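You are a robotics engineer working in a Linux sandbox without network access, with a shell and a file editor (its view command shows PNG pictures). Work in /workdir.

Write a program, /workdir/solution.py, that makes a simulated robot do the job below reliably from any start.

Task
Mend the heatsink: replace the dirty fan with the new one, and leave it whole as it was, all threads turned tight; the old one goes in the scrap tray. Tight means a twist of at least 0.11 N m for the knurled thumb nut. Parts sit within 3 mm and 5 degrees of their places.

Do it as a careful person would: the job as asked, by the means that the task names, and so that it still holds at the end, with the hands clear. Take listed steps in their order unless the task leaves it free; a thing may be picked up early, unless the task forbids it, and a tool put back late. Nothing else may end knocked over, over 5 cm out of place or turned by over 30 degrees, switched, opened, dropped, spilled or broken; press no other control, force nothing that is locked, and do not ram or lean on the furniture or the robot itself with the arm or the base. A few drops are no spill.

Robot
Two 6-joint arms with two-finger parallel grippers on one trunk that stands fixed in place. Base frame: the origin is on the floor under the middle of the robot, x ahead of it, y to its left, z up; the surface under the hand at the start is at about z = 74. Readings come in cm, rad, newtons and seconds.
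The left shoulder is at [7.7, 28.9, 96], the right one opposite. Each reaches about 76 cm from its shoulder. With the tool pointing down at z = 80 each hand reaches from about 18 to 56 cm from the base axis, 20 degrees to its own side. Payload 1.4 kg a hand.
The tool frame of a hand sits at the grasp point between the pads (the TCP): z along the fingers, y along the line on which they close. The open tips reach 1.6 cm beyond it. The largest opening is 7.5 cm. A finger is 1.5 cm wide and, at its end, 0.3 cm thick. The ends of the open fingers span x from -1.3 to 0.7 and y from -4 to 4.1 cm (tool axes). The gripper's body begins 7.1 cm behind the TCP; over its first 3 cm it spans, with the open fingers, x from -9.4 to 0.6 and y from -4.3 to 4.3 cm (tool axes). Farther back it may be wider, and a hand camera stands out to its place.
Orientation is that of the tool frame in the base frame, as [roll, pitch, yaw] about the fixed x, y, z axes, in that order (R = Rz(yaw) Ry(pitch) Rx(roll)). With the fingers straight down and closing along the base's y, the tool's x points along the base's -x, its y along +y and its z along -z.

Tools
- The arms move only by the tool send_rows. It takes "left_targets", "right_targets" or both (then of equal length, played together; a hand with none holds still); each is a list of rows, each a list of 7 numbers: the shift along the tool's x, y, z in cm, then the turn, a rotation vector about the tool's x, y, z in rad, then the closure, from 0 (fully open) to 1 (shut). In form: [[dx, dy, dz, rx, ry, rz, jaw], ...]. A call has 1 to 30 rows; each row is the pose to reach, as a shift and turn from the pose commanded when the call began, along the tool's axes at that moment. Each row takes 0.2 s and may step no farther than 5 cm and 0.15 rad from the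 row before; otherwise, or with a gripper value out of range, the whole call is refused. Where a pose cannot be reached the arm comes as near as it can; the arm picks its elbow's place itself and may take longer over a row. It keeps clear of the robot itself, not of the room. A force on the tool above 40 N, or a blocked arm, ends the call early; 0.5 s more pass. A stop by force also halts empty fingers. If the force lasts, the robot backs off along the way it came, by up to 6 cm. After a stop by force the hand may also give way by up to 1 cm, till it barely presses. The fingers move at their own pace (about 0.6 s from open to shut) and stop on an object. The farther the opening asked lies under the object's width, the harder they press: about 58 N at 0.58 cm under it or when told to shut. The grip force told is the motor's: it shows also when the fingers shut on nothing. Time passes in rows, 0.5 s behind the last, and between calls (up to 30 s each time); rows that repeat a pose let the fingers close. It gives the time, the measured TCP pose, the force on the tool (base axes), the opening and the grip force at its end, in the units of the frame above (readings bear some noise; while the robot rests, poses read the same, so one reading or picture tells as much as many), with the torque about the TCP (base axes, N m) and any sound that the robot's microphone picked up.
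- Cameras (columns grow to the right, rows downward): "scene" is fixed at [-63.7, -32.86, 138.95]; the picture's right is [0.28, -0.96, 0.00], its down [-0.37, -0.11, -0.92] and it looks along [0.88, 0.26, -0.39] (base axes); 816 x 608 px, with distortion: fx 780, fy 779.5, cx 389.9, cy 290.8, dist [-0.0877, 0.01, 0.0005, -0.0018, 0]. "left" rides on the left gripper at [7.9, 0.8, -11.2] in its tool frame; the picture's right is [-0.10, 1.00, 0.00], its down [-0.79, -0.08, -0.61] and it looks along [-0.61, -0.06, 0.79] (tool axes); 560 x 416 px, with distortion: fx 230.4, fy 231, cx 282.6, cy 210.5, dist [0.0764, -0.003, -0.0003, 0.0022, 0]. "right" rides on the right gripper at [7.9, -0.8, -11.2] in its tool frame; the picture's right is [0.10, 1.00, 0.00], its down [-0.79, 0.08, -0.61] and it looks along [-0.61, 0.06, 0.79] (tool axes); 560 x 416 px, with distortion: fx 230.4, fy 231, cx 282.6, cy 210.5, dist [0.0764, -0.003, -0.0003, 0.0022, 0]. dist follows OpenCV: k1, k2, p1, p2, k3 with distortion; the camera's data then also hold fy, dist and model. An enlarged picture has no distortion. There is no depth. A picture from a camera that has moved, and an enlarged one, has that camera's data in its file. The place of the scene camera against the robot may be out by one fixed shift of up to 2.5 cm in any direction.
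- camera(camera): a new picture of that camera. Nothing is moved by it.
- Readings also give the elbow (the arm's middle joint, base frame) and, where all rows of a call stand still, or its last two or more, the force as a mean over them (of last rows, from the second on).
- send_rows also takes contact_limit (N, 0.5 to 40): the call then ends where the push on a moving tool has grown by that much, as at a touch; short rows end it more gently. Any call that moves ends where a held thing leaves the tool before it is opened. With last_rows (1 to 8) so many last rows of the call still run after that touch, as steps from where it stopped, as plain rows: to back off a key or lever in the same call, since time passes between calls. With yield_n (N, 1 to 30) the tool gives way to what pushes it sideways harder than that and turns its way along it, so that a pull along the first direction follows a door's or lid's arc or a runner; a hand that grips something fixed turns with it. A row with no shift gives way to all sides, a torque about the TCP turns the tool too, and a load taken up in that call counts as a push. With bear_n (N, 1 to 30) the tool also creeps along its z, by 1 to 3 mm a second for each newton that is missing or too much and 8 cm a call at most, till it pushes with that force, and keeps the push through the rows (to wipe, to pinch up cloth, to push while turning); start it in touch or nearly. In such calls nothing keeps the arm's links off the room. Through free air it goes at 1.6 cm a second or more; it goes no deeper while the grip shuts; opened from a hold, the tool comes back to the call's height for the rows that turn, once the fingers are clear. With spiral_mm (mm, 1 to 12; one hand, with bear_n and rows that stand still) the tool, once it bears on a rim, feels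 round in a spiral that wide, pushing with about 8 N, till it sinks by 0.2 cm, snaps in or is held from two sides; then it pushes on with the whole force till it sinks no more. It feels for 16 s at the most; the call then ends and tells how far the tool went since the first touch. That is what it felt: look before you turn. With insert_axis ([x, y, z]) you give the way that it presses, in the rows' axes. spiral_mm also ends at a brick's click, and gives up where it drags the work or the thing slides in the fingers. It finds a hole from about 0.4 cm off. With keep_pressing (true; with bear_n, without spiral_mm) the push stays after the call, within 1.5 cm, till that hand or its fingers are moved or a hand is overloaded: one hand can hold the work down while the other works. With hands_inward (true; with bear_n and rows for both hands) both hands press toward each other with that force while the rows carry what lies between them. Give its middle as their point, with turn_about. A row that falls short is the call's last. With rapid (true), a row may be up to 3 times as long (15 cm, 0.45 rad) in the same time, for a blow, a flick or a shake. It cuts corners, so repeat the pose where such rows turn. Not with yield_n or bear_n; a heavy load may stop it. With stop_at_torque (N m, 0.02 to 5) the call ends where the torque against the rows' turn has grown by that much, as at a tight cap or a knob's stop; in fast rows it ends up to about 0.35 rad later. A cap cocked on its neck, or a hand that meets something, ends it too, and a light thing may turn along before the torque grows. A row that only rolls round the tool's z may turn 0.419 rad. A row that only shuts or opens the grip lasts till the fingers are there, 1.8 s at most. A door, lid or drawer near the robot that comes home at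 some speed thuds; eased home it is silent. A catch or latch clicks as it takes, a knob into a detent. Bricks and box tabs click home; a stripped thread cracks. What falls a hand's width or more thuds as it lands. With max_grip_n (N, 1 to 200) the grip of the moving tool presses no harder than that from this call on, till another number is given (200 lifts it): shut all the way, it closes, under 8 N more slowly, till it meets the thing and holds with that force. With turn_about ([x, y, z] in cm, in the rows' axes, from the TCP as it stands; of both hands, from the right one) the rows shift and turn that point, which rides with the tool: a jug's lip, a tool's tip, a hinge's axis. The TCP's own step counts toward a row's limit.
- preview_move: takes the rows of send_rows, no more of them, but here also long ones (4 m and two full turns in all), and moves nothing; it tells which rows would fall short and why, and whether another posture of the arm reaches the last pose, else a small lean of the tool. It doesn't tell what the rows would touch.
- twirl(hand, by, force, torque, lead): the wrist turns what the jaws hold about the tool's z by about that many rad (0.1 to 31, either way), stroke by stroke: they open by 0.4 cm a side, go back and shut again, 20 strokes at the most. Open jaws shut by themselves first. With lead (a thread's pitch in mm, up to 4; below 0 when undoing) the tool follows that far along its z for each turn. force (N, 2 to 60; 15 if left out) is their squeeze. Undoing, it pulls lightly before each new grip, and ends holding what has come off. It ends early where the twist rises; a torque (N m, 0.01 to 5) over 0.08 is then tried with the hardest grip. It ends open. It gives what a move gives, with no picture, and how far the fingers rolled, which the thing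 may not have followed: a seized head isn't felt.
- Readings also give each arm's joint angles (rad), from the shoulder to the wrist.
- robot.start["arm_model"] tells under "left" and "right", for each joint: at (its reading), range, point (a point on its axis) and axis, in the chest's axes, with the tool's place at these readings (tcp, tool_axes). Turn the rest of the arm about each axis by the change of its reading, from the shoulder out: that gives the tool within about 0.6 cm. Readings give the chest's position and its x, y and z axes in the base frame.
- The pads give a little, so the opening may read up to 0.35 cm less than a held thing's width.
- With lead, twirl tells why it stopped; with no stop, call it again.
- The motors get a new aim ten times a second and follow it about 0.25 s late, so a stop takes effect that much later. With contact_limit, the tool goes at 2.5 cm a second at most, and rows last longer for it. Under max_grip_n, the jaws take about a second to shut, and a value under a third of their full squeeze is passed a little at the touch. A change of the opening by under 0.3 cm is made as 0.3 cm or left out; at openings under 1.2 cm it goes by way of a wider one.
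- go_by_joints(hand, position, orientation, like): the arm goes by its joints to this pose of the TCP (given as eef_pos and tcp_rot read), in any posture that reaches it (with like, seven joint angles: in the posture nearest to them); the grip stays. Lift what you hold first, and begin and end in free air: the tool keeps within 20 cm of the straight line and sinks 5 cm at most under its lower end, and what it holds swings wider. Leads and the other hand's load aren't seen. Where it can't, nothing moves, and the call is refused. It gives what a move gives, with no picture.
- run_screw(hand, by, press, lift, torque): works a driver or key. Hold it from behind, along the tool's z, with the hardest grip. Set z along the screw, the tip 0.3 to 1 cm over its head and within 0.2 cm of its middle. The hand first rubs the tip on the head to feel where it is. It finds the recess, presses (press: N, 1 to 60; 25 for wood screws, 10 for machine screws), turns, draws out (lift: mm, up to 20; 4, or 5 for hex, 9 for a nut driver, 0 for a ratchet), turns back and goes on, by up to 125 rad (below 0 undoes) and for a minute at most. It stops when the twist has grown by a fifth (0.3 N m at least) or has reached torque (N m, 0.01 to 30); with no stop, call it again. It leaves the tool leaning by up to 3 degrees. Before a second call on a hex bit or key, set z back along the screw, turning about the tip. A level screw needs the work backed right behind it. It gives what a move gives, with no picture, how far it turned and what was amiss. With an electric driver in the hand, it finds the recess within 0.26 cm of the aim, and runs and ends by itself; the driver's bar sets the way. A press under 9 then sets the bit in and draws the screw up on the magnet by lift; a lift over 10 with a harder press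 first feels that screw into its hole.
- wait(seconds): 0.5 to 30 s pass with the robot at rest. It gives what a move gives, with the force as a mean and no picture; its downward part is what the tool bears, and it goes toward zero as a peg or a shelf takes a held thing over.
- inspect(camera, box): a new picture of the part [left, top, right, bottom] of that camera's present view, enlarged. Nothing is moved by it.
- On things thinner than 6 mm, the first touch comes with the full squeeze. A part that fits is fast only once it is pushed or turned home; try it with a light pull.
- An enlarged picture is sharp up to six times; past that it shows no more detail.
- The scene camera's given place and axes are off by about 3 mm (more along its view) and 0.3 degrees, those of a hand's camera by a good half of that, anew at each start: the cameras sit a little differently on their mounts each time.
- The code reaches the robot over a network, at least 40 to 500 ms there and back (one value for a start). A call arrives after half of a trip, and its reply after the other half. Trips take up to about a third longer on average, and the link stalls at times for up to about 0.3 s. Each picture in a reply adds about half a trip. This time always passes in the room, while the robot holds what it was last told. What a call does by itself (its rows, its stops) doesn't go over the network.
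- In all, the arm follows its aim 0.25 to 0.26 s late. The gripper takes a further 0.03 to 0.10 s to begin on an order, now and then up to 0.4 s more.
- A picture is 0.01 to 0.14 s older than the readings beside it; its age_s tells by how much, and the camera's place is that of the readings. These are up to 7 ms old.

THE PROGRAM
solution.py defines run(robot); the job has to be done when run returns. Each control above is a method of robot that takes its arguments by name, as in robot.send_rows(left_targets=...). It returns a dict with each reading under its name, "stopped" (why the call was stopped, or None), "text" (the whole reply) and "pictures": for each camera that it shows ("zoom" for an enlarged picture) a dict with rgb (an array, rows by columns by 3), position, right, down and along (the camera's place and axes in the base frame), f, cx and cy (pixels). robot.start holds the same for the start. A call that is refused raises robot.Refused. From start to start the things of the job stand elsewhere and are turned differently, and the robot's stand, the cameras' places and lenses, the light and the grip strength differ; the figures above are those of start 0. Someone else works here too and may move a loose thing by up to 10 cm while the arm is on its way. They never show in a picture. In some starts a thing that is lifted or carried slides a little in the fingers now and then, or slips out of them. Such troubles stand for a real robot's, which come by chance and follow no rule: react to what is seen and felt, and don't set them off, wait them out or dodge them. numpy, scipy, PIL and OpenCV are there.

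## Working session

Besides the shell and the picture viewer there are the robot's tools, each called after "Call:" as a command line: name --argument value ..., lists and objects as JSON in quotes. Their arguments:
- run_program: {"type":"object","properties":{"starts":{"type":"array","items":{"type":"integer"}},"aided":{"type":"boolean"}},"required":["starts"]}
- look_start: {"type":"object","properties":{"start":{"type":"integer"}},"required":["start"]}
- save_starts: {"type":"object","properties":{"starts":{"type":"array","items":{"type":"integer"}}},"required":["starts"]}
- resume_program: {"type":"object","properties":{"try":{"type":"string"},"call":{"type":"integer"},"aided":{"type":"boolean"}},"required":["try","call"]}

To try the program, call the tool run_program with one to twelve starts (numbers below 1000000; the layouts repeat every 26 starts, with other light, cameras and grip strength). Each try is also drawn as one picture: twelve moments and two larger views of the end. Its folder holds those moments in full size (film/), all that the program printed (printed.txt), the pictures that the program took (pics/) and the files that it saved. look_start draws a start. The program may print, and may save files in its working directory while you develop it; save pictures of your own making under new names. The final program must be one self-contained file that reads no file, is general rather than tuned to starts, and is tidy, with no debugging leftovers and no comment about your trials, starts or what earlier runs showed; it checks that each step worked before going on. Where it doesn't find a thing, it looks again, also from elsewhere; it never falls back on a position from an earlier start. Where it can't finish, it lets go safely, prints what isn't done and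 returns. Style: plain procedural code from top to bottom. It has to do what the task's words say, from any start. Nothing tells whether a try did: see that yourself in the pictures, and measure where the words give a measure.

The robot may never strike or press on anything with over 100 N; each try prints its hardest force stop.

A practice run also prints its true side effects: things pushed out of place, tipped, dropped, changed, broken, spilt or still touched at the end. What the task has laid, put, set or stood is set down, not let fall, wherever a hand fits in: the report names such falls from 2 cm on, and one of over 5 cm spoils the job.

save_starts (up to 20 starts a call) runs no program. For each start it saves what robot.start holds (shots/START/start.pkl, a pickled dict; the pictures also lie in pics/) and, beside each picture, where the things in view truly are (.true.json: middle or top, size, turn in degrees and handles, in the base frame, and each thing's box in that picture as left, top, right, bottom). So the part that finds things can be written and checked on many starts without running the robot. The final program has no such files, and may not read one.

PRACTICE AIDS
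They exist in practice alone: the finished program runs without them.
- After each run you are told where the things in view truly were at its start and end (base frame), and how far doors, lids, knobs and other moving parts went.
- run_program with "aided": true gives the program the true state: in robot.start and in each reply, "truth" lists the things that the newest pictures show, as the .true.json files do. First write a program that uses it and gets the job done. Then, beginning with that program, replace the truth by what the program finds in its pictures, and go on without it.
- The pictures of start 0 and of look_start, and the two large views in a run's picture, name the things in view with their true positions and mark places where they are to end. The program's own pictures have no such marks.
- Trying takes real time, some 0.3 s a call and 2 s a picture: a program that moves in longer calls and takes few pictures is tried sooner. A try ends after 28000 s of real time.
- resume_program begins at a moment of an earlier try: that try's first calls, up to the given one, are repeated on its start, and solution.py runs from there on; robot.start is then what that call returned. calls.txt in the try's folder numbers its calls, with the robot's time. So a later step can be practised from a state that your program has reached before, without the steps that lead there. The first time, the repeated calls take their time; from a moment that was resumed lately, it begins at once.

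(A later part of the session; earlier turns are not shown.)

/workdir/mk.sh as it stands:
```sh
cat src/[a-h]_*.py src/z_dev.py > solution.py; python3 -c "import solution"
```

```bash
cd /workdir && cat src/f_parts.py
```

```text
# ---------------------------------------------------------------- carrying parts

STUDS = {'first nut': (2.5, 2.5), 'second nut': (-2.5, -2.5)}
STUD_TIP = 9.8
SEAT = {'dirty fan': 5.8, 'new fan': 5.8, 'filter': 8.3, 'guard': 9.0, 'nut': 9.15}
# How high above a part's foot the fingers end, how wide they open for it, what they read on it,
# and by how much they may miss that height.
GRASP = {'dirty fan': (0.9, 7.5, 5.96, 0.5), 'new fan': (0.9, 7.5, 5.96, 0.5), 'filter': (0.33, 7.5, 5.96, 0.22),
         'guard': (0.27, 7.5, 5.57, 0.35), 'nut': (1.05, 3.6, 1.66, 0.35)}
NUT_TILT = 13
MEETING, STAND_OFF = (37, 0, TABLE + 32), pose(p=(0, 0, -6))


def holder(name):
    return next((S[hand] for hand in HANDS if S[hand]['load'] == name), None)


def holds(arm, name):
    eyelets = 0.35 if name == 'guard' and not stands(place_of(name)) else 0
    return -0.25 < arm['opening'] - GRASP[kind_of(name)][2] < 0.25 + eyelets


def on_base(base, T):
    return T if base is None else place_of(base) @ T


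def slants(resting):
    """The grasps with which the hand can tip a fallen nut by a quarter turn toward standing."""
    grips = ((((0.65, 0, 0.45), 0, -37), ((0.25, 0, 0.3), 180, 51)) if lies(resting) else
             [(rz(side) @ (x, 0, 0.25), side, tilt) for x, tilt in ((0.6, -38), (-0.2, 52)) for side in (0, 180)])
    return [inv(resting) @ pinch(np.array(point), side, tilt) for point, side, tilt in grips]


def grasps_on(name):
    """The tool's poses on a part, each with a cost. Close to the shelf, a fan may be taken off its middle.
    A guard that has tipped over is taken by two of its eyelets."""
    kind, T = kind_of(name), place_of(name)
    if stands(T):
        return [(abs(tilt - 10) / 15 + 3 * abs(x), pinch(rz(side) @ (x, 0, GRASP[kind][0]), side, tilt))
                for tilt in ((NUT_TILT, 0, 26, -20) if kind == 'nut' else (8, 0, 16, 24, 31, 37, -10, -22, -34))
                for side in range(0, 360, 45 if kind == 'nut' else 90)
                for x in ((0, -2, 2) if 'fan' in kind and T[0, 3] < 24 else (0,))]
    if kind == 'nut':
        resting = LYING if lies(T) else HEAD_DOWN
        plain = [inv(resting) @ pinch(np.array([0, 0, 0.3]), side, tilt) for side in (0, 180) for tilt in (0, 20)]
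        return [(0, grasp) for grasp in slants(resting) + plain]
    offsets, height = {'guard': ((-2.5, 2.5), 0.25), 'filter': ((0, -2, 2), 0.2)}.get(kind, ((0, -2, 2), 1.2))
    grips = ([(tipped(kind, 180), rz(side) @ (x, 0, height), side) for side in SQUARE for x in offsets]
             + [(tipped(kind, 90, a), np.array([0, 0, 4.3]), side) for a in SQUARE
                for side in ((0, 180) if name == 'dirty fan' else (0,))])
    grasps = [(norm(point[:2]), inv(resting) @ pinch(point, side, tilt))
              for resting, point, side in grips for tilt in (8, 24, 38, -8, -24, -38)]
    return [(cost + 5 * (1 + (T @ grasp)[2, 2]), grasp) for cost, grasp in grasps]


def plan_for(name, base, goals):
    """The least cost, with its arm, its pose on the part and its goal. Goals are (extra cost, pose on base)."""
    kind, arm = kind_of(name), holder(name)
    width, off_studs = GRASP[kind][1], STUD_TIP + 1.2 - SEAT[kind]
    if arm:
        grasps = [(0, arm, inv(arm['held']))]
    else:
        mounted = S['things'][name]['mounted']
        skip, rise = (('sink',), off_studs) if mounted else ((name, ground(place_of(name)[:3, 3], ('rest', 'tray'))[0]), 3.5)
        grasps = [(cost + 0.5 * (not S[hand]['trained']) + effort(S[hand], place_of(name) @ grasp, width, skip, rise), S[hand], grasp)
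                  for hand in HANDS for cost, grasp in grasps_on(name)]
    plan = (100,)
    for cost, arm, grasp in sorted(grasps, key=lambda item: item[0]):
        for extra, goal in goals:
            if cost + extra < plan[0]:
                there = effort(arm, on_base(base, goal) @ grasp, width, (name, base), off_studs if base == 'sink' else 3.0)
                plan = min(plan, (cost + extra + there, arm, grasp, goal), key=lambda item: item[0])
    DBG['plan'] = plan
    return plan


def choose(name, base, goals):
    plan = plan_for(name, base, goals)
    if plan[0] >= 100:
        S['things'][name]['sure'] = bool(holder(name))
        raise RuntimeError('no arm can take the %s there' % name)
    return plan[1:]


def fetch(name, base, goals):
    """Gets the part into a hand that can take it to one of the goals; gives the arm and the goal."""
    if holder(name):
        arm, _, goal = choose(name, base, goals)
        return arm, goal
    kind = kind_of(name)
    for _ in range(4):
        arm, grasp, goal = choose(name, base, goals)
        use(arm)
        planned, mounted = place_of(name), S['things'][name]['mounted']
        travel(arm, before_shelf(arm, over(planned @ grasp, 3.5)), GRASP[kind][1])
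        if mounted:
            see_sink(arm)
        if norm(diff(locate(arm, name), planned) * [1, 1, 1, 6, 6, 6]) < 1.5:
            break
    move(arm, before_shelf(arm, over(place_of(name) @ grasp, 0.6), False))
    if mounted:
        see_sink(arm)
    part = locate(arm, name)
    move(arm, part @ grasp, 0.2)
    settle(arm, part @ grasp, 0.06 if mounted else 0.1)
    send(arm, [up(arm['command'], diff(arm['read'], arm['command'])[2])])
    jaws(arm, 0, 25)
    DBG['grasp'](diff(where(arm), part @ grasp))
    if not holds(arm, name) or abs(diff(where(arm), part @ grasp)[2]) > GRASP[kind][3]:
        arm['barred'].append(arm['command'])
        raise RuntimeError('the fingers did not close well on the %s' % name)
    arm.update(load=name, held=inv(where(arm)) @ part)
    arm['held'][1, 3] = 0
    move(arm, before_shelf(arm, up(part @ grasp, STUD_TIP + 1.2 - SEAT[kind] if mounted else 2.5)), 0.25)
    remember(name, where(arm) @ arm['held'])
    if mounted:
        see_sink(arm)
    return arm, goal


def let_go(arm, T, mounted=False):
    """Opens the fingers on the load, which rests at T, and lifts the hand clear."""
    name = arm['load']
    if not holds(arm, name):
        raise RuntimeError('the %s has left the fingers' % name)
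    jaws(arm, GRASP[kind_of(name)][1])
    arm['load'] = None
    remember(name, T, mounted)
    lift(arm)


def lay(name, base, goals):
    """Sets a part down at one of the goals and sees that it lies there."""
    just_seen = base is None or not S['things'][base]['sure']
    find(name)
    find(base)
    arm, goal = fetch(name, base, goals)
    travel(arm, up(on_base(base, goal) @ inv(arm['held']), 3.0))
    if not just_seen:
        planned = place_of(base)
        if norm(diff(locate(arm, base), planned)[:2]) > 1.5:
            raise RuntimeError('the %s has moved' % base)
    check_hold(arm)
    target = on_base(base, goal)
    press = 0.8 if 'nut' in name and stands(target) else 0.4
    move(arm, up(target @ inv(arm['held']), -press), 0.25)
    let_go(arm, target)
    seen = locate(arm, name)
    if norm(diff(seen, target)[:2]) > 2 or abs(lean_of(seen) - lean_of(target)) > 10:
        raise RuntimeError('the %s does not lie well' % name)


def load_on_sink(arm):
    """The pose of the load in the heatsink's frame, by sight alone: it holds while the load touches."""
    sight = sink_in(arm, snap_sink(arm))
    if kind_of(arm['load']) != 'nut':
        check_hold(arm)
    return inv(sight[0] if sight else place_of('sink')) @ where(arm) @ arm['held']


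def thread_on(arm, goal, depth, entered):
    """Lowers the load onto the studs' tips and rubs it toward its place until it goes on by entered cm."""
    def tool(height):
        return place_of('sink') @ up(goal, STUD_TIP + height - goal[2, 3]) @ inv(arm['held'])

    travel(arm, tool(1.2))
    for _ in range(5):
        see_sink(arm)
        check_hold(arm)
        move(arm, tool(0.3), 0.2)
        see_sink(arm)
        settle(arm, tool(0.25), 0.07)
        DBG['hover'] = diff(where(arm), tool(0.25))
        send(arm, [up(arm['command'], -0.25 - depth)], 0.15)
        for radius in (0.08, 0.12, 0.16, 0.2, None):
            part = load_on_sink(arm)
            DBG['peck'](part, goal)
            miss = diff(place_of('sink') @ goal, place_of('sink') @ part) * [1, 1, 0, 0, 0, 1]
            if part[2, 3] < STUD_TIP - entered and lean_of(part) < 3 and norm(miss[:2]) < 0.25:
                return
            if radius is None or norm(miss[:2]) > 0.4 or lean_of(part) > 3:
                break
            centre = shift(arm['command'], 0.8 * miss)
            send(arm, [shift(centre, np.r_[rz(a) @ (radius, 0, 0), 0, 0, 0]) for a in range(0, 420, 60)] + [centre])
        move(arm, tool(1.2), 0.3)
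    raise RuntimeError('the %s does not go onto the studs' % arm['load'])


def seated(name):
    T = S['things'][name]['pose']
    return (S['things'][name]['mounted'] and norm(T[:2, 3]) < 0.2 and abs(T[2, 3] - SEAT[name]) < 0.2
            and lean_of(T) < 3 and abs(wrap(yaw_of(T), 90)) < 3)


def read_hub(name):
    """Finds which way round a fan lies, by matching the writing on its hub with that of the old fan."""
    arm = look_at(place_of(name)[:3, 3], 9)
    if arm:
        seen = locate(arm, name)
        DBG['label']([cv2.matchTemplate(hub_label(seen @ spin(a), 1.05), S['label'], cv2.TM_CCOEFF_NORMED).max() for a in (0, 90, 180, 270)])
        likeness = [cv2.matchTemplate(hub_label(seen @ spin(a), 1.05), S['label'], cv2.TM_CCOEFF_NORMED).max() for a in SQUARE]
        S['things'][name]['pose'] = S['things'][name]['pose'] @ spin(SQUARE[np.argmax(likeness)])


def needs_new_grip(name):
    return holder(name) and S['tries'] in (2, 5, 8)


def lay_ready(name):
    lay(name, None, [(cost + abs(yaw_of(inv(place_of('sink')) @ T)) / 15, T) for cost, T in free_places(name)])


def mount(name):
    """Puts a part onto the studs the way round that it belongs, by way of the table if the wrist
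    cannot turn it so far at once, and sees that it sits."""
    find('sink')
    find_upright(name)
    if name == 'new fan' and not holder(name):
        read_hub(name)
    goals = [(20 * (a != 0), pose(rz(a), (0, 0, SEAT[name]))) for a in SQUARE]
    if needs_new_grip(name) or plan_for(name, 'sink', goals)[0] >= 100:
        lay_ready(name)
    arm, goal = fetch(name, 'sink', goals)
    while abs(yaw_of(goal)) > 1 and S['detours'].count(name) < 2:
        S['detours'].append(name)
        lay_ready(name)
        arm, goal = fetch(name, 'sink', goals)
    thread_on(arm, goal, 0.7, 0.3)
    move(arm, place_of('sink') @ up(goal, -0.4) @ inv(arm['held']), 0.25)
    part = load_on_sink(arm)
    DBG['peck'](part, goal)
    if part[2, 3] > SEAT[name] + 0.3:
        raise RuntimeError('the %s sticks on the studs' % name)
    let_go(arm, place_of('sink') @ goal, mounted=True)
    see_sink(arm)
    locate(arm, name)
    if not seated(name):
        raise RuntimeError('the %s does not sit flat' % name)


def free_places(name, arm=None):
    """Goals on bare table, with room round them, well within reach of the arm that is to lay the part."""
    bare = S['bare'].copy()
    for other, thing in S['things'].items():
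        if other != name and not thing['mounted'] and not holder(other):
            local, (a, b, _) = abs(app(inv(thing['pose']), MAP_PLACES)), SIZE[kind_of(other)]
            bare &= np.hypot(local[..., 0], local[..., 1]) > 2.5 if a < 1 else (local[..., 0] > a) | (local[..., 1] > b)
    room = cv2.distanceTransform(np.uint8(bare), cv2.DIST_L2, 5) * MAP_CELL - SIZE[kind_of(name)][0]
    x, y = MAP_PLACES[..., 0], MAP_PLACES[..., 1]
    arms = [arm or holder(name) or S[hand] for hand in HANDS]
    reach = np.min([np.hypot(x - a, y - b) for a, b, _ in (each['model']['point'][0] for each in arms)], 0)
    cost = (0.5 * np.maximum(0, 7 - room) + 2 * np.maximum(0, 3 - room) + 50 * (room < 1)
            + 0.1 * np.hypot(x - 36, y) + np.maximum(0, 27 - x) + 0.7 * np.maximum(0, reach - 44))
    places = []
    for _ in range(20):
        best = np.unravel_index(cost.argmin(), cost.shape)
        places.append((cost[best], MAP_PLACES[best]))
        cost[np.linalg.norm(MAP_PLACES - MAP_PLACES[best], axis=2) < 3.5] = 1000
    return [(extra - places[0][0], pose(rz(a), place)) for extra, place in places for a in range(0, 360, 45)]


def stand_nut(name):
    """Stands a nut on the table. One that has fallen over is first laid better if no hand can right it at once."""
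    def tipping(T, resting):
        return min(effort(S[hand], T @ grasp, 3.6, (name,), 3.5) for hand in HANDS for grasp in slants(resting))

    for _ in range(4):
        now, goals, fallen = place_of(name), free_places(name), []
        if not stands(now):
            fallen = [(cost + 15 + tipping(T @ LYING, LYING), T @ LYING) for cost, T in goals[:40]]
        if not stands(now) and not lies(now):
            fallen += [(cost + 25, T @ HEAD_DOWN) for cost, T in goals[:16]]
            if not holder(name):
                remember(name, min((now @ spin(a) for a in range(0, 180, 30)), key=lambda T: tipping(T, HEAD_DOWN)))
        lay(name, None, goals + fallen)
        if stands(place_of(name)):
            return
    raise RuntimeError('the %s cannot be stood up' % name)


def plan_pass(name, giver, taker):
    """A pose of the part in the air, and a grasp from its upper side with which the taker can lay it on the table."""
    def meeting(arm, T):
        return effort(arm, T, 7.5) + effort(arm, T @ STAND_OFF, 7.5)

    def crowding(grasp):
        A, B, radii = app(inv(giver['held']), HAND_BALLS[:, None, :3]), app(grasp, HAND_BALLS[:, :3]), HAND_BALLS[:, 3]
        return 10 * max(0, 1.5 - (np.linalg.norm(A - B, axis=2) - radii - radii[:, None]).min())

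    places, grasps = free_places(name, taker), []
    for tilt in (8, -10, 24, 35):
        laying = min(cost + effort(taker, T @ pinch(np.array([0, 0, 0.2]), 0, tilt), 7.5, (name,), 3) for cost, T in places)
        for x in (0,) if name == 'guard' else (0, -1.5, 1.5):
            grips = [pinch(rz(side) @ (x, 0, 0.7 if 'fan' in name else -0.4), side, tilt) for side in SQUARE]
            grasps += [(laying / 3 + 2 * abs(x) + crowding(grasp), grasp) for grasp in grips]
    toward = 90 if taker['name'] == 'left' else -90
    parts = [pose(rz(toward + turn) @ rotv([0, rad(lean), 0]) @ rz(a), MEETING)
             for turn in (0, -25, 25) for lean in (20, 45, 70, 90, 110, 135) for a in range(0, 360, 45)]
    plan = (100,)
    for giving, part in sorted(((meeting(giver, part @ inv(giver['held'])), part) for part in parts), key=lambda item: item[0]):
        for extra, grasp in grasps:
            if giving + extra < plan[0]:
                plan = min(plan, (giving + extra + meeting(taker, part @ grasp), part, grasp), key=lambda item: item[0])
    if plan[0] >= 100:
        raise RuntimeError('the %s cannot be passed on' % name)
    DBG['pass'](*plan, giver)
    return plan[1:]


def hand_over(name):
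    """Turns a part over by passing it to the other hand."""
    giver = holder(name)
    taker = other_arm(giver)
    part, grasp = plan_pass(name, giver, taker)
    park(taker)
    jaws(taker, 7.5)
    park(giver)
    glide(giver, part @ inv(giver['held']))
    part = where(giver) @ giver['held']
    glide(taker, part @ grasp @ STAND_OFF)
    move(taker, part @ grasp)
    settle(taker, part @ grasp, 0.15)
    jaws(taker, 0, 25)
    passed = holds(taker, name)
    empty, full = (giver, taker) if passed else (taker, giver)
    jaws(empty, 7.5)
    empty['load'] = None
    full.update(load=name, held=inv(where(full)) @ part)
    move(empty, where(empty) @ STAND_OFF)
    park(empty)
    park(full)
    if not passed:
        raise RuntimeError('the other hand has missed the %s' % name)


def stand(name):
    """Sets a part down on the table the right way up."""
    if kind_of(name) == 'nut':
        return stand_nut(name)
    if not holder(name):
        use(S['left'])
        use(S['right'])
        fetch(name, None, [(0, up(place_of(name), 8))])
    if holder(name)['held'][2, 2] > -0.7 and plan_for(name, None, free_places(name))[0] >= 30:
        hand_over(name)
    lay(name, None, [(cost, T if 'fan' in name else up(T, 0.6)) for cost, T in free_places(name)])


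def find_upright(name):
    find(name)
    if not stands(place_of(name)):
        stand(name)


def set_aside(name, place):
    """Lays a part on the parts rest or, if it has fallen and cannot go there at once, on the table."""
    goals = [(0, pose(rz(a), place)) for a in SQUARE]
    find(name)
    if stands(place_of(name)) and plan_for(name, 'rest', goals)[0] < 100:
        lay(name, 'rest', goals)
    else:
        stand(name)


def scrap(name):
    """Lays a fan in the scrap tray, flat if it can be done."""
    ways = [(0, np.eye(4)), (2, tipped(name, 180))] + [(20, tipped(name, 90, a)) for a in SQUARE]
    lay(name, 'tray', [(cost, pose(rz(a), (0, 0, 0.4)) @ T) for cost, T in ways for a in SQUARE])


def ground(place, bases=('sink', 'rest', 'tray')):
    """What a part lies on at this place, and how high above the table."""
    for base in bases:
        if (abs(app(inv(place_of(base)), place))[:2] < SIZE[base][:2]).all():
            return base, {'sink': 1.0, 'rest': 1.1, 'tray': 0.4}[base]
    return None, 0.0


def look_at(spot, distance, turn=0, lean=0):
    """Points a free hand at a spot, its camera away from the robot's shelf; gives the arm, or None."""
    def cost(arm, a, tilt, T):
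        return (effort(arm, T, 7.5) + abs(tilt - lean) / 10 + abs(a - turn) / 20 + (not arm['trained'])
                + max(0, 24 - (T @ arm['mount'])[0, 3]) / 2)

    views = [(S[hand], a, tilt, pinch(spot, bearing(S[hand], spot) + a, tilt) @ pose(p=(0, 0, -distance)))
             for hand in HANDS if not S[hand]['load'] for a in (0, -50, 50, -100, 100) for tilt in (0, 10, 20, 30)]
    arm, _, _, view = best = min(views, key=lambda item: cost(*item))
    if cost(*best) < 30:
        use(arm)
        travel(arm, view, 7.5)
        return arm


def search_round(arm, name, spot):
    """The pose of a part that rests within about 11 cm of the spot, or None. Likely places get a closer look."""
    def view(place, radius):
        known = [solid(other, place_of(other), 0.2) for other, thing in S['things'].items()
                 if kind_of(other) in GRASP and thing['sure'] and not holder(other)]
        cooler = [app(place_of('sink'), box) for box in (corners(4.2, 4, 6, 1), corners(6, 2.8, 4.5, 1))]
        raw = snap(arm, place + corners(radius, radius, 2 * SIZE[kind][0]))
        return cover(develop(arm, raw), known + cooler if spot[2] < TABLE + 3 else [])

    def telling(T):
        eye = app(inv(T), picture['camera'][:3, 3])
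        return kind == 'nut' or abs(eye[2] - 1) > 0.3 * norm(eye)

    def guesses(place):
        groups = ([T for T in turned(pose(p=place) @ resting, kind) if telling(T)] for resting in restings(kind))
        return [group for group in groups if group]

    kind, places = kind_of(name), []
    slack, count = (NUT_SLACK, 12) if kind == 'nut' else ((1, 1, 1, 0.2, 0.2, 0.2), 3)
    picture = view(spot, 9)
    hints = [fit(picture, T, OUTLINE[kind], slack) for group in guesses(spot)
             for T in search(picture, group, OUTLINE[kind], SIZE[kind], 12, count)]
    for hint, share, _ in sorted(hints, key=lambda result: -result[1]):
        place = np.r_[solid(name, hint).mean(0)[:2], max(spot[2] - 0.3, TABLE + ground(hint[:3, 3])[1])]
        if share < 0.3 or not telling(hint) or len(places) > 2 or any(norm(place - other) < 2 for other in places):
            continue
        places.append(place)
        close = view(place, SIZE[kind][0] + 2.5)
        seen, share, _ = max((detect(close, kind, group, 2.5, slack, count) for group in guesses(place) + [[hint]]),
                             key=lambda result: result[1] * telling(result[0]))
        DBG['hunt'](name, close, seen, share)
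        if (share > (0.7 if kind == 'dirty fan' else 0.55) and telling(seen) and solid(name, seen)[:, 2].mean() > spot[2] - 1
                and visible(close, seen, OUTLINE[kind])[4].mean() > (0.7 if kind == 'nut' else 0.55)):
            return seen
    return None


def search_stack(name):
    """The pose of a part on the studs or on top of them, or None, and whether it shows plainly."""
    kind, sink = kind_of(name), place_of('sink')
    seat = sink @ pose(rz(yaw_of(inv(sink) @ place_of(name))), (*STUDS.get(name, (0, 0)), SEAT[kind]))
    arm = look_at(seat[:3, 3] - [0, 0, 4], 9 if kind == 'nut' else 13)
    if not arm:
        return None, False
    see_sink(arm)
    seen = sight_of(arm, name, up(seat, 0.2), *((NUT_SLACK, 0.5) if kind == 'nut' else ((1, 1, 1, 0.2, 0.2, 0.2), 2.5)))
    if seen is not None and seen[2, 3] < seat[2, 3] - 0.35:
        seen = None
    plain = seen is not None and S['share'] > 0.6
    for height in () if plain or kind == 'nut' else (SEAT[kind] + 0.8, STUD_TIP):
        perched = search_round(arm, name, app(sink, (0, 0, height)))
        if perched is not None and solid(name, perched)[:, 2].mean() > seat[2, 3]:
            return perched, True
    return seen, plain


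def hunt(name):
    """Looks for a part on the stack, if it was last near there, and then in widening rings on the table.
    A faint sight on the stack counts only if the table shows nothing."""
    last = place_of(name)[:3, 3]
    local = app(inv(place_of('sink')), last)
    on_stack, plain = search_stack(name) if norm(local[:2]) < 8 and local[2] > 5 else (None, False)
    rings = ((0, 1, 0, 0), (0, 1, 100, 0), (0, 1, -100, 0), (0, 1, 50, 20), (0, 1, -50, 20),
             (10, 6, 0, 0), (10, 3, 100, 0), (10, 3, -100, 0), (21, 12, 0, 0))
    for radius, count, turn, lean in () if plain else rings:
        for k in range(count):
            spot = np.r_[last[:2], TABLE + 0.3] + rz(360 * k / count + turn) @ [radius, 0, 0]
            arm = spot[0] > 8 and look_at(np.maximum(spot, [19, -99, 0]), 16, turn, lean)
            seen = search_round(arm, name, np.maximum(spot, [17, -99, 0])) if arm else None
            if seen is not None:
                return remember(name, seen)
    if on_stack is None:
        raise RuntimeError('the %s is nowhere to be seen' % name)
    remember(name, on_stack, mounted=True)


def find(name):
    """Finds a thing again if it has left its place."""
    if name is None or holder(name) or S['things'][name]['sure']:
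        return
    if kind_of(name) in GRASP:
        hunt(name)
    else:
        survey([name])
```

```bash
cd /workdir && cat src/g_nuts.py src/h_job.py src/z_dev.py; cat stop.txt drop.txt rs.py
```

```text
# ---------------------------------------------------------------- the thumb nuts
# A nut is turned in strokes of the whole hand, which leans so that the wrist stays over the stud.
# A stroke runs from a swing (in degrees) to one side of the arm's bearing to as much on the other.

SWINGS = (100, 85, 70, 55, 40)
PITCH = 0.07
FREE_RISE = 0.42


def nut_seat(name, rise=0.0):
    return pose(p=(*STUDS[name], SEAT['nut'] + rise))


def nut_grip(arm, name, rise, turn):
    point = app(place_of('sink') @ nut_seat(name, rise), (0, 0, GRASP['nut'][0]))
    return pinch(point, bearing(arm, point) + turn, NUT_TILT)


def nut_arm(name):
    """The arm that turns a nut on its stud most easily, ready for work, and its swing."""
    def cost(arm, span):
        return sum(effort(arm, nut_grip(arm, name, 0, a), 3.6, ('sink',), 3) for a in (-span, 0, span)) - span / 5

    use(min(((S[hand], span) for hand in HANDS for span in SWINGS), key=lambda item: cost(*item))[0])
    return min(((S[hand], span) for hand in HANDS for span in SWINGS if S[hand]['trained']), key=lambda item: cost(*item))


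def swing(arm, name, rise, a, b):
    turns = np.linspace(a, b, int(abs(b - a) / 7.8) + 2)[1:]
    return [aim(arm, nut_grip(arm, name, rise, turn)) for turn in turns]


def nut_rise(arm, name, raw, guess):
    """How far the nut stands above its seat, from where the line of sight to it passes the stud."""
    seat = place_of('sink') @ nut_seat(name)
    seen = sight_of(arm, name, up(seat, guess), (0.3, 0.3, 0.05, 0.003, 0.003, 0.001), 0.6, raw)
    if seen is not None:
        eye, top = app(inv(seat), [S['picture']['camera'][:3, 3], app(seen, (0, 0, 1.5))])
        ray = top - eye
        nearest = eye - ray * (eye[:2] @ ray[:2]) / (ray[:2] @ ray[:2])
        DBG['rise'] = nearest - [0, 0, 1.5]
        if norm(nearest[:2]) < 0.25 and -0.3 < nearest[2] - 1.5 < FREE_RISE + 0.3:
            return nearest[2] - 1.5
    S['things'][name]['sure'] = False
    raise RuntimeError('the %s does not show on its stud' % name)


def reach_nut(arm, name, rise, turn):
    """Lowers the open fingers round the nut on its stud; gives how far it stands above its seat."""
    send(arm, [aim(arm, nut_grip(arm, name, rise + z, turn)) for z in (1.0, 0.6, 0.3, 0.1, 0.1)])
    rise = nut_rise(arm, name, see_sink(arm), rise)
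    remember(name, place_of('sink') @ nut_seat(name, rise), mounted=True)
    settle(arm, nut_grip(arm, name, rise, turn), 0.13)
    return rise


def grip_nut(arm, name, force):
    jaws(arm, 0, force)
    if not holds(arm, name):
        raise RuntimeError('the fingers did not close on the %s' % name)


def swing_back(arm, name, rise, a, b):
    jaws(arm, GRASP['nut'][1])
    send(arm, [aim(arm, nut_grip(arm, name, rise + z, a)) for z in (0.7, 1.4)] + swing(arm, name, rise + 1.4, a, b))


def come_to_nut(name, side):
    """Brings a hand over a nut on its stud, swung to one side; gives the arm, its swing and the nut's rise."""
    arm, span = nut_arm(name)
    travel(arm, nut_grip(arm, name, 2.8, side * span), GRASP['nut'][1])
    return arm, span, nut_rise(arm, name, see_sink(arm), S['things'][name]['pose'][2, 3] - SEAT['nut'])


def height_over_sink(arm):
    sight = sink_in(arm, snap_sink(arm))
    return app(inv(sight[0]) @ where(arm), (0, 0, 0))[2] if sight else np.nan


def comes_away(arm, raised):
    """Whether the hand, with its fingers shut on a nut, follows a light pull up to the raised pose."""
    low = height_over_sink(arm)
    move(arm, raised, 0.2)
    gain = height_over_sink(arm) - low
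    DBG['lift'](gain)
    return gain > 0.35


def unscrew(name):
    """Turns a nut off its stud and keeps it in the hand."""
    arm, span, rise = come_to_nut(name, -1)
    for stroke in range(2000 // span):
        rise = reach_nut(arm, name, rise, -span)
        DBG['stroke'](rise)
        held = inv(where(arm)) @ place_of(name)
        grip_nut(arm, name, 30 if stroke > 0 and rise > 0.07 else 200)
        send(arm, swing(arm, name, rise - 0.25, -span, span))
        rise += PITCH * span / 180
        if rise > FREE_RISE - 0.1:
            if comes_away(arm, nut_grip(arm, name, rise + 0.9, span)):
                break
            move(arm, nut_grip(arm, name, rise - 0.2, span), 0.3)
        swing_back(arm, name, rise, span, -span)
    else:
        raise RuntimeError('the %s does not come off' % name)
    held[1, 3] = 0
    arm.update(load=name, held=held)
    move(arm, nut_grip(arm, name, 2.0, span), 0.3)
    remember(name, where(arm) @ held)
    see_sink(arm)


def take_off_nut(name):
    find('sink')
    find(name)
    if S['things'][name]['mounted']:
        unscrew(name)
    stand(name)


def start_nut(name):
    """Sets a nut on its stud, gives it a first stroke under a light push and tries it with a light pull."""
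    def facing_to(turn):
        """The nut on its seat, turned so that the hand stands turn degrees from the arm's bearing."""
        tool = place_of('sink') @ nut_seat(name) @ inv(arm['held'])
        return nut_seat(name) @ spin(bearing(arm, tool[:3, 3]) + turn - heading(arm, tool))

    def reached(turn):
        return effort(arm, place_of('sink') @ facing_to(turn) @ inv(arm['held']), 3.6, ('sink',), 2) < 30

    arm, _ = fetch(name, 'sink', [(0, nut_seat(name) @ spin(a)) for a in range(0, 360, 45)])
    first = next((a for a in range(80, -41, -15) if reached(a)), 0)
    last = next((a for a in range(first, -100, -15) if not reached(a - 15)), -100)
    goal = facing_to(first)
    thread_on(arm, goal, 0.65, 0.11)
    pivot = place_of('sink') @ up(goal, FREE_RISE - 0.5)
    stroke = [pivot @ spin(-a) @ inv(arm['held']) for a in np.linspace(0, first - last, 25)]
    send(arm, [aim(arm, T) for T in stroke[1:]])
    DBG['peck'](load_on_sink(arm), goal)
    if comes_away(arm, up(stroke[-1], 1.35)):
        raise RuntimeError('the %s has not taken the thread' % name)
    move(arm, up(stroke[-1], 0.3), 0.3)
    let_go(arm, place_of('sink') @ nut_seat(name, FREE_RISE - PITCH / 2), mounted=True)


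def run_down(arm, name, span, rise):
    """Turns a nut down to its seat with a grip that slips before it strains the thread; None if it will not go."""
    heights, step = [], PITCH * span / 180
    while len(heights) < 3 or heights[-3] - heights[-1] > 1.4 * step or heights[-1] > 0.14:
        if len(heights) > 6 and heights[-7] - heights[-1] < step:
            return None
        rise = reach_nut(arm, name, rise, span)
        heights.append(rise)
        grip_nut(arm, name, 15)
        send(arm, swing(arm, name, rise - (0.5 if rise > 0.3 else 0.1), span, -span))
        DBG['stroke'](rise)
        swing_back(arm, name, rise, -span, span)
    return rise


def twist_at_rest(arm):
    call('wait', seconds=0.7)
    return arm['twist']


def tighten(name):
    """Runs a nut down, then turns it in small steps until the wrist feels nearly twice the twist asked for."""
    arm, span, rise = come_to_nut(name, 1)
    rise = run_down(arm, name, span, rise)
    if rise is None:
        unscrew(name)
        raise RuntimeError('the %s does not run down' % name)
    for _ in range(500 // span):
        rise = reach_nut(arm, name, rise, span)
        send(arm, swing(arm, name, rise, span, span - 15))
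        idle, twists = twist_at_rest(arm), []
        grip_nut(arm, name, 200)
        for turn in range(span - 15, 7 - span, -8):
            send(arm, swing(arm, name, rise, turn, turn - 8))
            twists.append(twist_at_rest(arm) - idle)
            if sum(twist > 0.2 for twist in twists) > 1 or len(twists) > 3 and min(twists[-4:]) > 0.15:
                DBG['twist'](idle, twists)
                jaws(arm, GRASP['nut'][1])
                return lift(arm)
        DBG['twist'](idle, twists)
        swing_back(arm, name, rise, turn - 8, span)
    raise RuntimeError('the %s does not come tight' % name)


def put_on_nut(name):
    find('sink')
    find_upright(name)
    if needs_new_grip(name):
        stand(name)
    if not S['things'][name]['mounted']:
        start_nut(name)
    tighten(name)


# ---------------------------------------------------------------- the job

def recover():
    """After a mishap: notes a load that has gone, opens empty hands and lifts the hands a little."""
    call('wait', seconds=0.5)
    for arm in (S[hand] for hand in HANDS):
        name = arm['load']
        if name and not holds(arm, name):
            remember(name, where(arm) @ arm['held'])
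            S['things'][name]['sure'], arm['load'] = False, None
        if not arm['load'] and arm['width'] == 0:
            jaws(arm, min(7.5, arm['opening'] + 2))
        if where(arm)[2, 3] < TABLE + 15:
            lift(arm)


def attempt(step, *arguments):
    S['left']['barred'], S['right']['barred'] = [], []
    for tries in range(10):
        S['tries'] = tries
        try:
            if tries:
                recover()
            return step(*arguments)
        except RuntimeError as trouble:
            if tries == 9 or 'nowhere' in str(trouble) and tries > 1:
                raise
            DBG['mishap']()
            print('Trying again:', trouble)


def note_stack():
    for name in ('dirty fan', 'filter', 'guard', *STUDS):
        S['things'][name] = dict(pose=pose(p=(*STUDS.get(name, (0, 0)), SEAT[kind_of(name)])), mounted=True, sure=True)
    survey(['sink', 'rest', 'tray', 'new fan'])


def withdraw(arm):
    """Sets down whatever the hand still holds and takes the hand out of the way."""
    try:
        attempt(recover)
        if arm['load']:
            attempt(stand, arm['load'])
        attempt(park, arm)
    except (RuntimeError, S['robot'].Refused) as trouble:
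        print('The %s hand could not withdraw: %s.' % (arm['name'], trouble))


def run(robot):
    setup(robot)
    steps = [('find the things', note_stack),
             ('take off the first nut', take_off_nut, 'first nut'),
             ('take off the second nut', take_off_nut, 'second nut'),
             ('lay the guard aside', set_aside, 'guard', (0, 4, 1.0)),
             ('lay the filter aside', set_aside, 'filter', (0, -4, 1.2)),
             ('scrap the dirty fan', scrap, 'dirty fan'),
             ('mount the new fan', mount, 'new fan'),
             ('mount the filter', mount, 'filter'),
             ('mount the guard', mount, 'guard'),
             ('tighten the first nut', put_on_nut, 'first nut'),
             ('tighten the second nut', put_on_nut, 'second nut')]
    del steps[:DBG.get('skip', 0)]
    try:
        while steps:
            DBG['step'](steps[0][0])
            attempt(*steps[0][1:])
            steps.pop(0)
    except (RuntimeError, robot.Refused) as trouble:
        print('Giving up: %s. Not done: %s.' % (trouble, ', '.join(step[0] for step in steps)))
    for hand in HANDS:
        withdraw(S[hand])


# dev hooks
import pickle,traceback,time
np.set_printoptions(precision=2,suppress=True,linewidth=200)
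LOG=[]; NOTES=[]; T0=time.time()
def say(*a): NOTES.append(f"[{len(LOG)}] "+' '.join(f'{x:.2f}' if isinstance(x,float) else str(x) for x in a))
_call=call
def call(control,**kw):
    r=_call(control,**kw); LOG.append(dict(name=control,kw=kw,r={k:v for k,v in r.items() if k not in ('pictures','text')},cmd={h:S[h]['command'] for h in HANDS})); return r
def _small(p): return dict({k:v for k,v in p.items() if k not in('rgb','free')},jpg=cv2.imencode('.jpg',p['rgb'],[1,96])[1],free=cv2.imencode('.png',np.uint8(p['free']))[1])
_sight_of=sight_of
def sight_of(arm,name,expected,*a,**k):
    r=_sight_of(arm,name,expected,*a,**k); p,T,sh=DBG['sight']
    LOG[-1].setdefault('sights',[]).append(dict(pic=_small(p),name=name,T=T,share=sh,expected=expected,tool=where(arm)))
    if r is None or not ('nut' in name and S['things'][name]['mounted']): say('  sight',name,'held' if arm['load']==name else '',float(sh),diff(T,expected)*[10,10,10,57,57,57])
    return r
_sink_in=sink_in
def sink_in(arm,raw,*a):
    r=_sink_in(arm,raw,*a)
    if r is None or DBG['sink']<.85: say('  sink share',DBG['sink'],DBG['stack'])
    LOG[-1].setdefault('sights',[]).append(dict(pic=_small(develop(arm,raw)),name='sink',T=r[0] if r else place_of('sink'),share=DBG['sink'],stack=DBG.get('stack'),E=stack_outline(app(inv(place_of('sink')),(where(arm)@arm['mount'])[:3,3])).astype(np.float16)))
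    return r
_learn=learn
def learn(arm,*a):
    _learn(arm,*a); m,s=DBG['learn']
    if s>15 or not arm['trained']: say('  learn',arm['name'],m*[10,10,10,57,57,57],float(s))
_choose=plan_for
def plan_for(name,base,goals):
    try: return _choose(name,base,goals)
    finally:
        p=DBG['plan']
        if len(p)>1:
            T=on_base(base,p[3])@p[2]; say('  plan',name,float(p[0]),p[1]['name'],'tilt',int(180-lean_of(p[2])),'turn',int(heading(p[1],T)-bearing(p[1],T[:3,3])),'goal',p[3][:3,3],int(yaw_of(p[3])))
DBG['mishap']=lambda: say('MISHAP',traceback.format_exc().strip().split('\n')[-1][14:150],'@',' '.join(f.name for f in traceback.extract_tb(__import__('sys').exc_info()[2])[1:]))
def _hunt(name,p,T,sh):
    say('  hunt',name,float(sh),T[:3,3],int(lean_of(T))); LOG[-1].setdefault('sights',[]).append(dict(pic=_small(p),name=name,T=T,share=sh))
DBG['hunt']=_hunt
def _step(t):
    S['nstep']=S.get('nstep',0)+1
    say('STEP',t,int(time.time()-T0),LOG[-1]['r'].get('clock') if LOG else 0)
    pickle.dump({k:v for k,v in S.items() if k not in('robot','picture')},open('ck%d.pkl'%len(LOG),'wb'))
DBG['step']=_step
DBG['peck']=lambda part,goal: say('  peck',(part[:3,3]-[*goal[:2,3],STUD_TIP])*10,diff(part,goal)[3:]*57,'hover',DBG['hover'][:3]*10)
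DBG['stroke']=lambda rise: say('  stroke',DBG['rise']*10,DBG['sight'][2],min(S['left']['twist'],S['right']['twist']),max(S['left']['twist'],S['right']['twist']))
DBG['grasp']=lambda d: say('  grasp',d[:3]*10)
DBG['label']=lambda s: say('  label',np.array(s))
DBG['lift']=lambda g: say('  lift',float(g))
DBG['twist']=lambda i,t: say('  twist',float(i),np.array(t))
DBG['pass']=lambda c,part,grasp,giver: say('  pass',float(c),giver['name'],'lean',int(lean_of(part)),'grasp',grasp[:3,3],'giver',inv(giver['held'])[:3,3])
_setup=setup
def setup(robot):
    if 'RESUME' not in globals(): return _setup(robot)
    import base64,zlib
    S.update(pickle.loads(zlib.decompress(base64.b64decode(RESUME[0]))),robot=robot); LOG.extend({'r':{}} for _ in range(RESUME[1])); DBG['skip']=S['nstep']-1; S['nstep']-=1
_run=run
def run(robot):
    t0=time.time()
    try: _run(robot)
    except Exception as e: say('CRASH',traceback.format_exc()[-900:]); print('CRASH',repr(e))
    finally:
        say('END',time.time()-t0,time.process_time())
        open('notes.txt','w').write('\n'.join(NOTES)+'\n'); pickle.dump(dict(start=robot.start,log=LOG),open('log.pkl','wb'))
_mount=mount
def mount(name):
    if name!='new fan': raise SystemError('stop')
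    _mount(name)
def _drop(name,a,rng):
    arm,goal=fetch(name,'sink',[(0,pose(rz(a),(0,0,SEAT[name]))) for a in (0,90,180,270)])
    sink=place_of('sink'); part=where(arm)@arm['held']
    d=rz(a)@[rng.uniform(4.5,6.5),0,0]
    T=pose(rz(yaw_of(sink@goal)+rng.uniform(-25,25)),sink[:3,3]+d+[0,0,12.5])
    travel(arm,T@inv(arm['held']))
    jaws(arm,7.5); say('DROPPED',name); raise RuntimeError('test drop')
_done=set()
def _wrap(f,tag):
    def g(name,*a):
        if (tag,name) not in _done and tag+' '+name in DROPS:
            _done.add((tag,name)); rng=np.random.default_rng([SEED,len(_done)]); _drop(name,135+rng.uniform(75,285),rng)
        f(name,*a)
    return g
set_aside,scrap,mount=_wrap(set_aside,'off'),_wrap(scrap,'off'),_wrap(mount,'on')
def put_on_nut(name): raise SystemError('stop')
# python3 rs.py RUN ck [call [code]] : builds solution.py that resumes with that checkpoint's state (call must be a picture or wait)
import sys,pickle,zlib,base64,os,numpy as np
os.system('sh mk.sh')
from sv import *
S.update(pickle.load(open(f'runs/{sys.argv[1]}/ck{sys.argv[2]}.pkl','rb')))
n=sys.argv[3] if len(sys.argv)>3 else sys.argv[2]
if n!=sys.argv[2]:
    L=load(sys.argv[1])['log']
    for l in L[int(sys.argv[2]):int(n)]:
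        note(l['r'])
        for h in HANDS:
            if h+'_targets' in l['kw']: S[h]['width']=7.5*(1-l['kw'][h+'_targets'][-1][6])
    for h in HANDS: S[h]['command']=L[int(n)-1]['cmd'][h]
if len(sys.argv)>4: exec(sys.argv[4])
for h in ('left','right'): S[h]['lens']=dict(S[h]['lens'],rgb=np.zeros_like(S[h]['lens']['rgb']))
open('solution.py','a').write('RESUME=(%r,%s)\n'%(base64.b64encode(zlib.compress(pickle.dumps(dict(S)))).decode(),n))
```

```bash
cd /workdir && sh mk.sh && mkdir -p old/c10 && cp src/* old/c10/ && tail -5 solution.py && df -h /workdir | tail -1
```

```text
    try: _run(robot)
    except Exception as e: say('CRASH',traceback.format_exc()[-900:]); print('CRASH',repr(e))
    finally:
        say('END',time.time()-t0,time.process_time())
        open('notes.txt','w').write('\n'.join(NOTES)+'\n'); pickle.dump(dict(start=robot.start,log=LOG),open('log.pkl','wb'))
/dev/vda        252G  3.8G   78G   5% /
```

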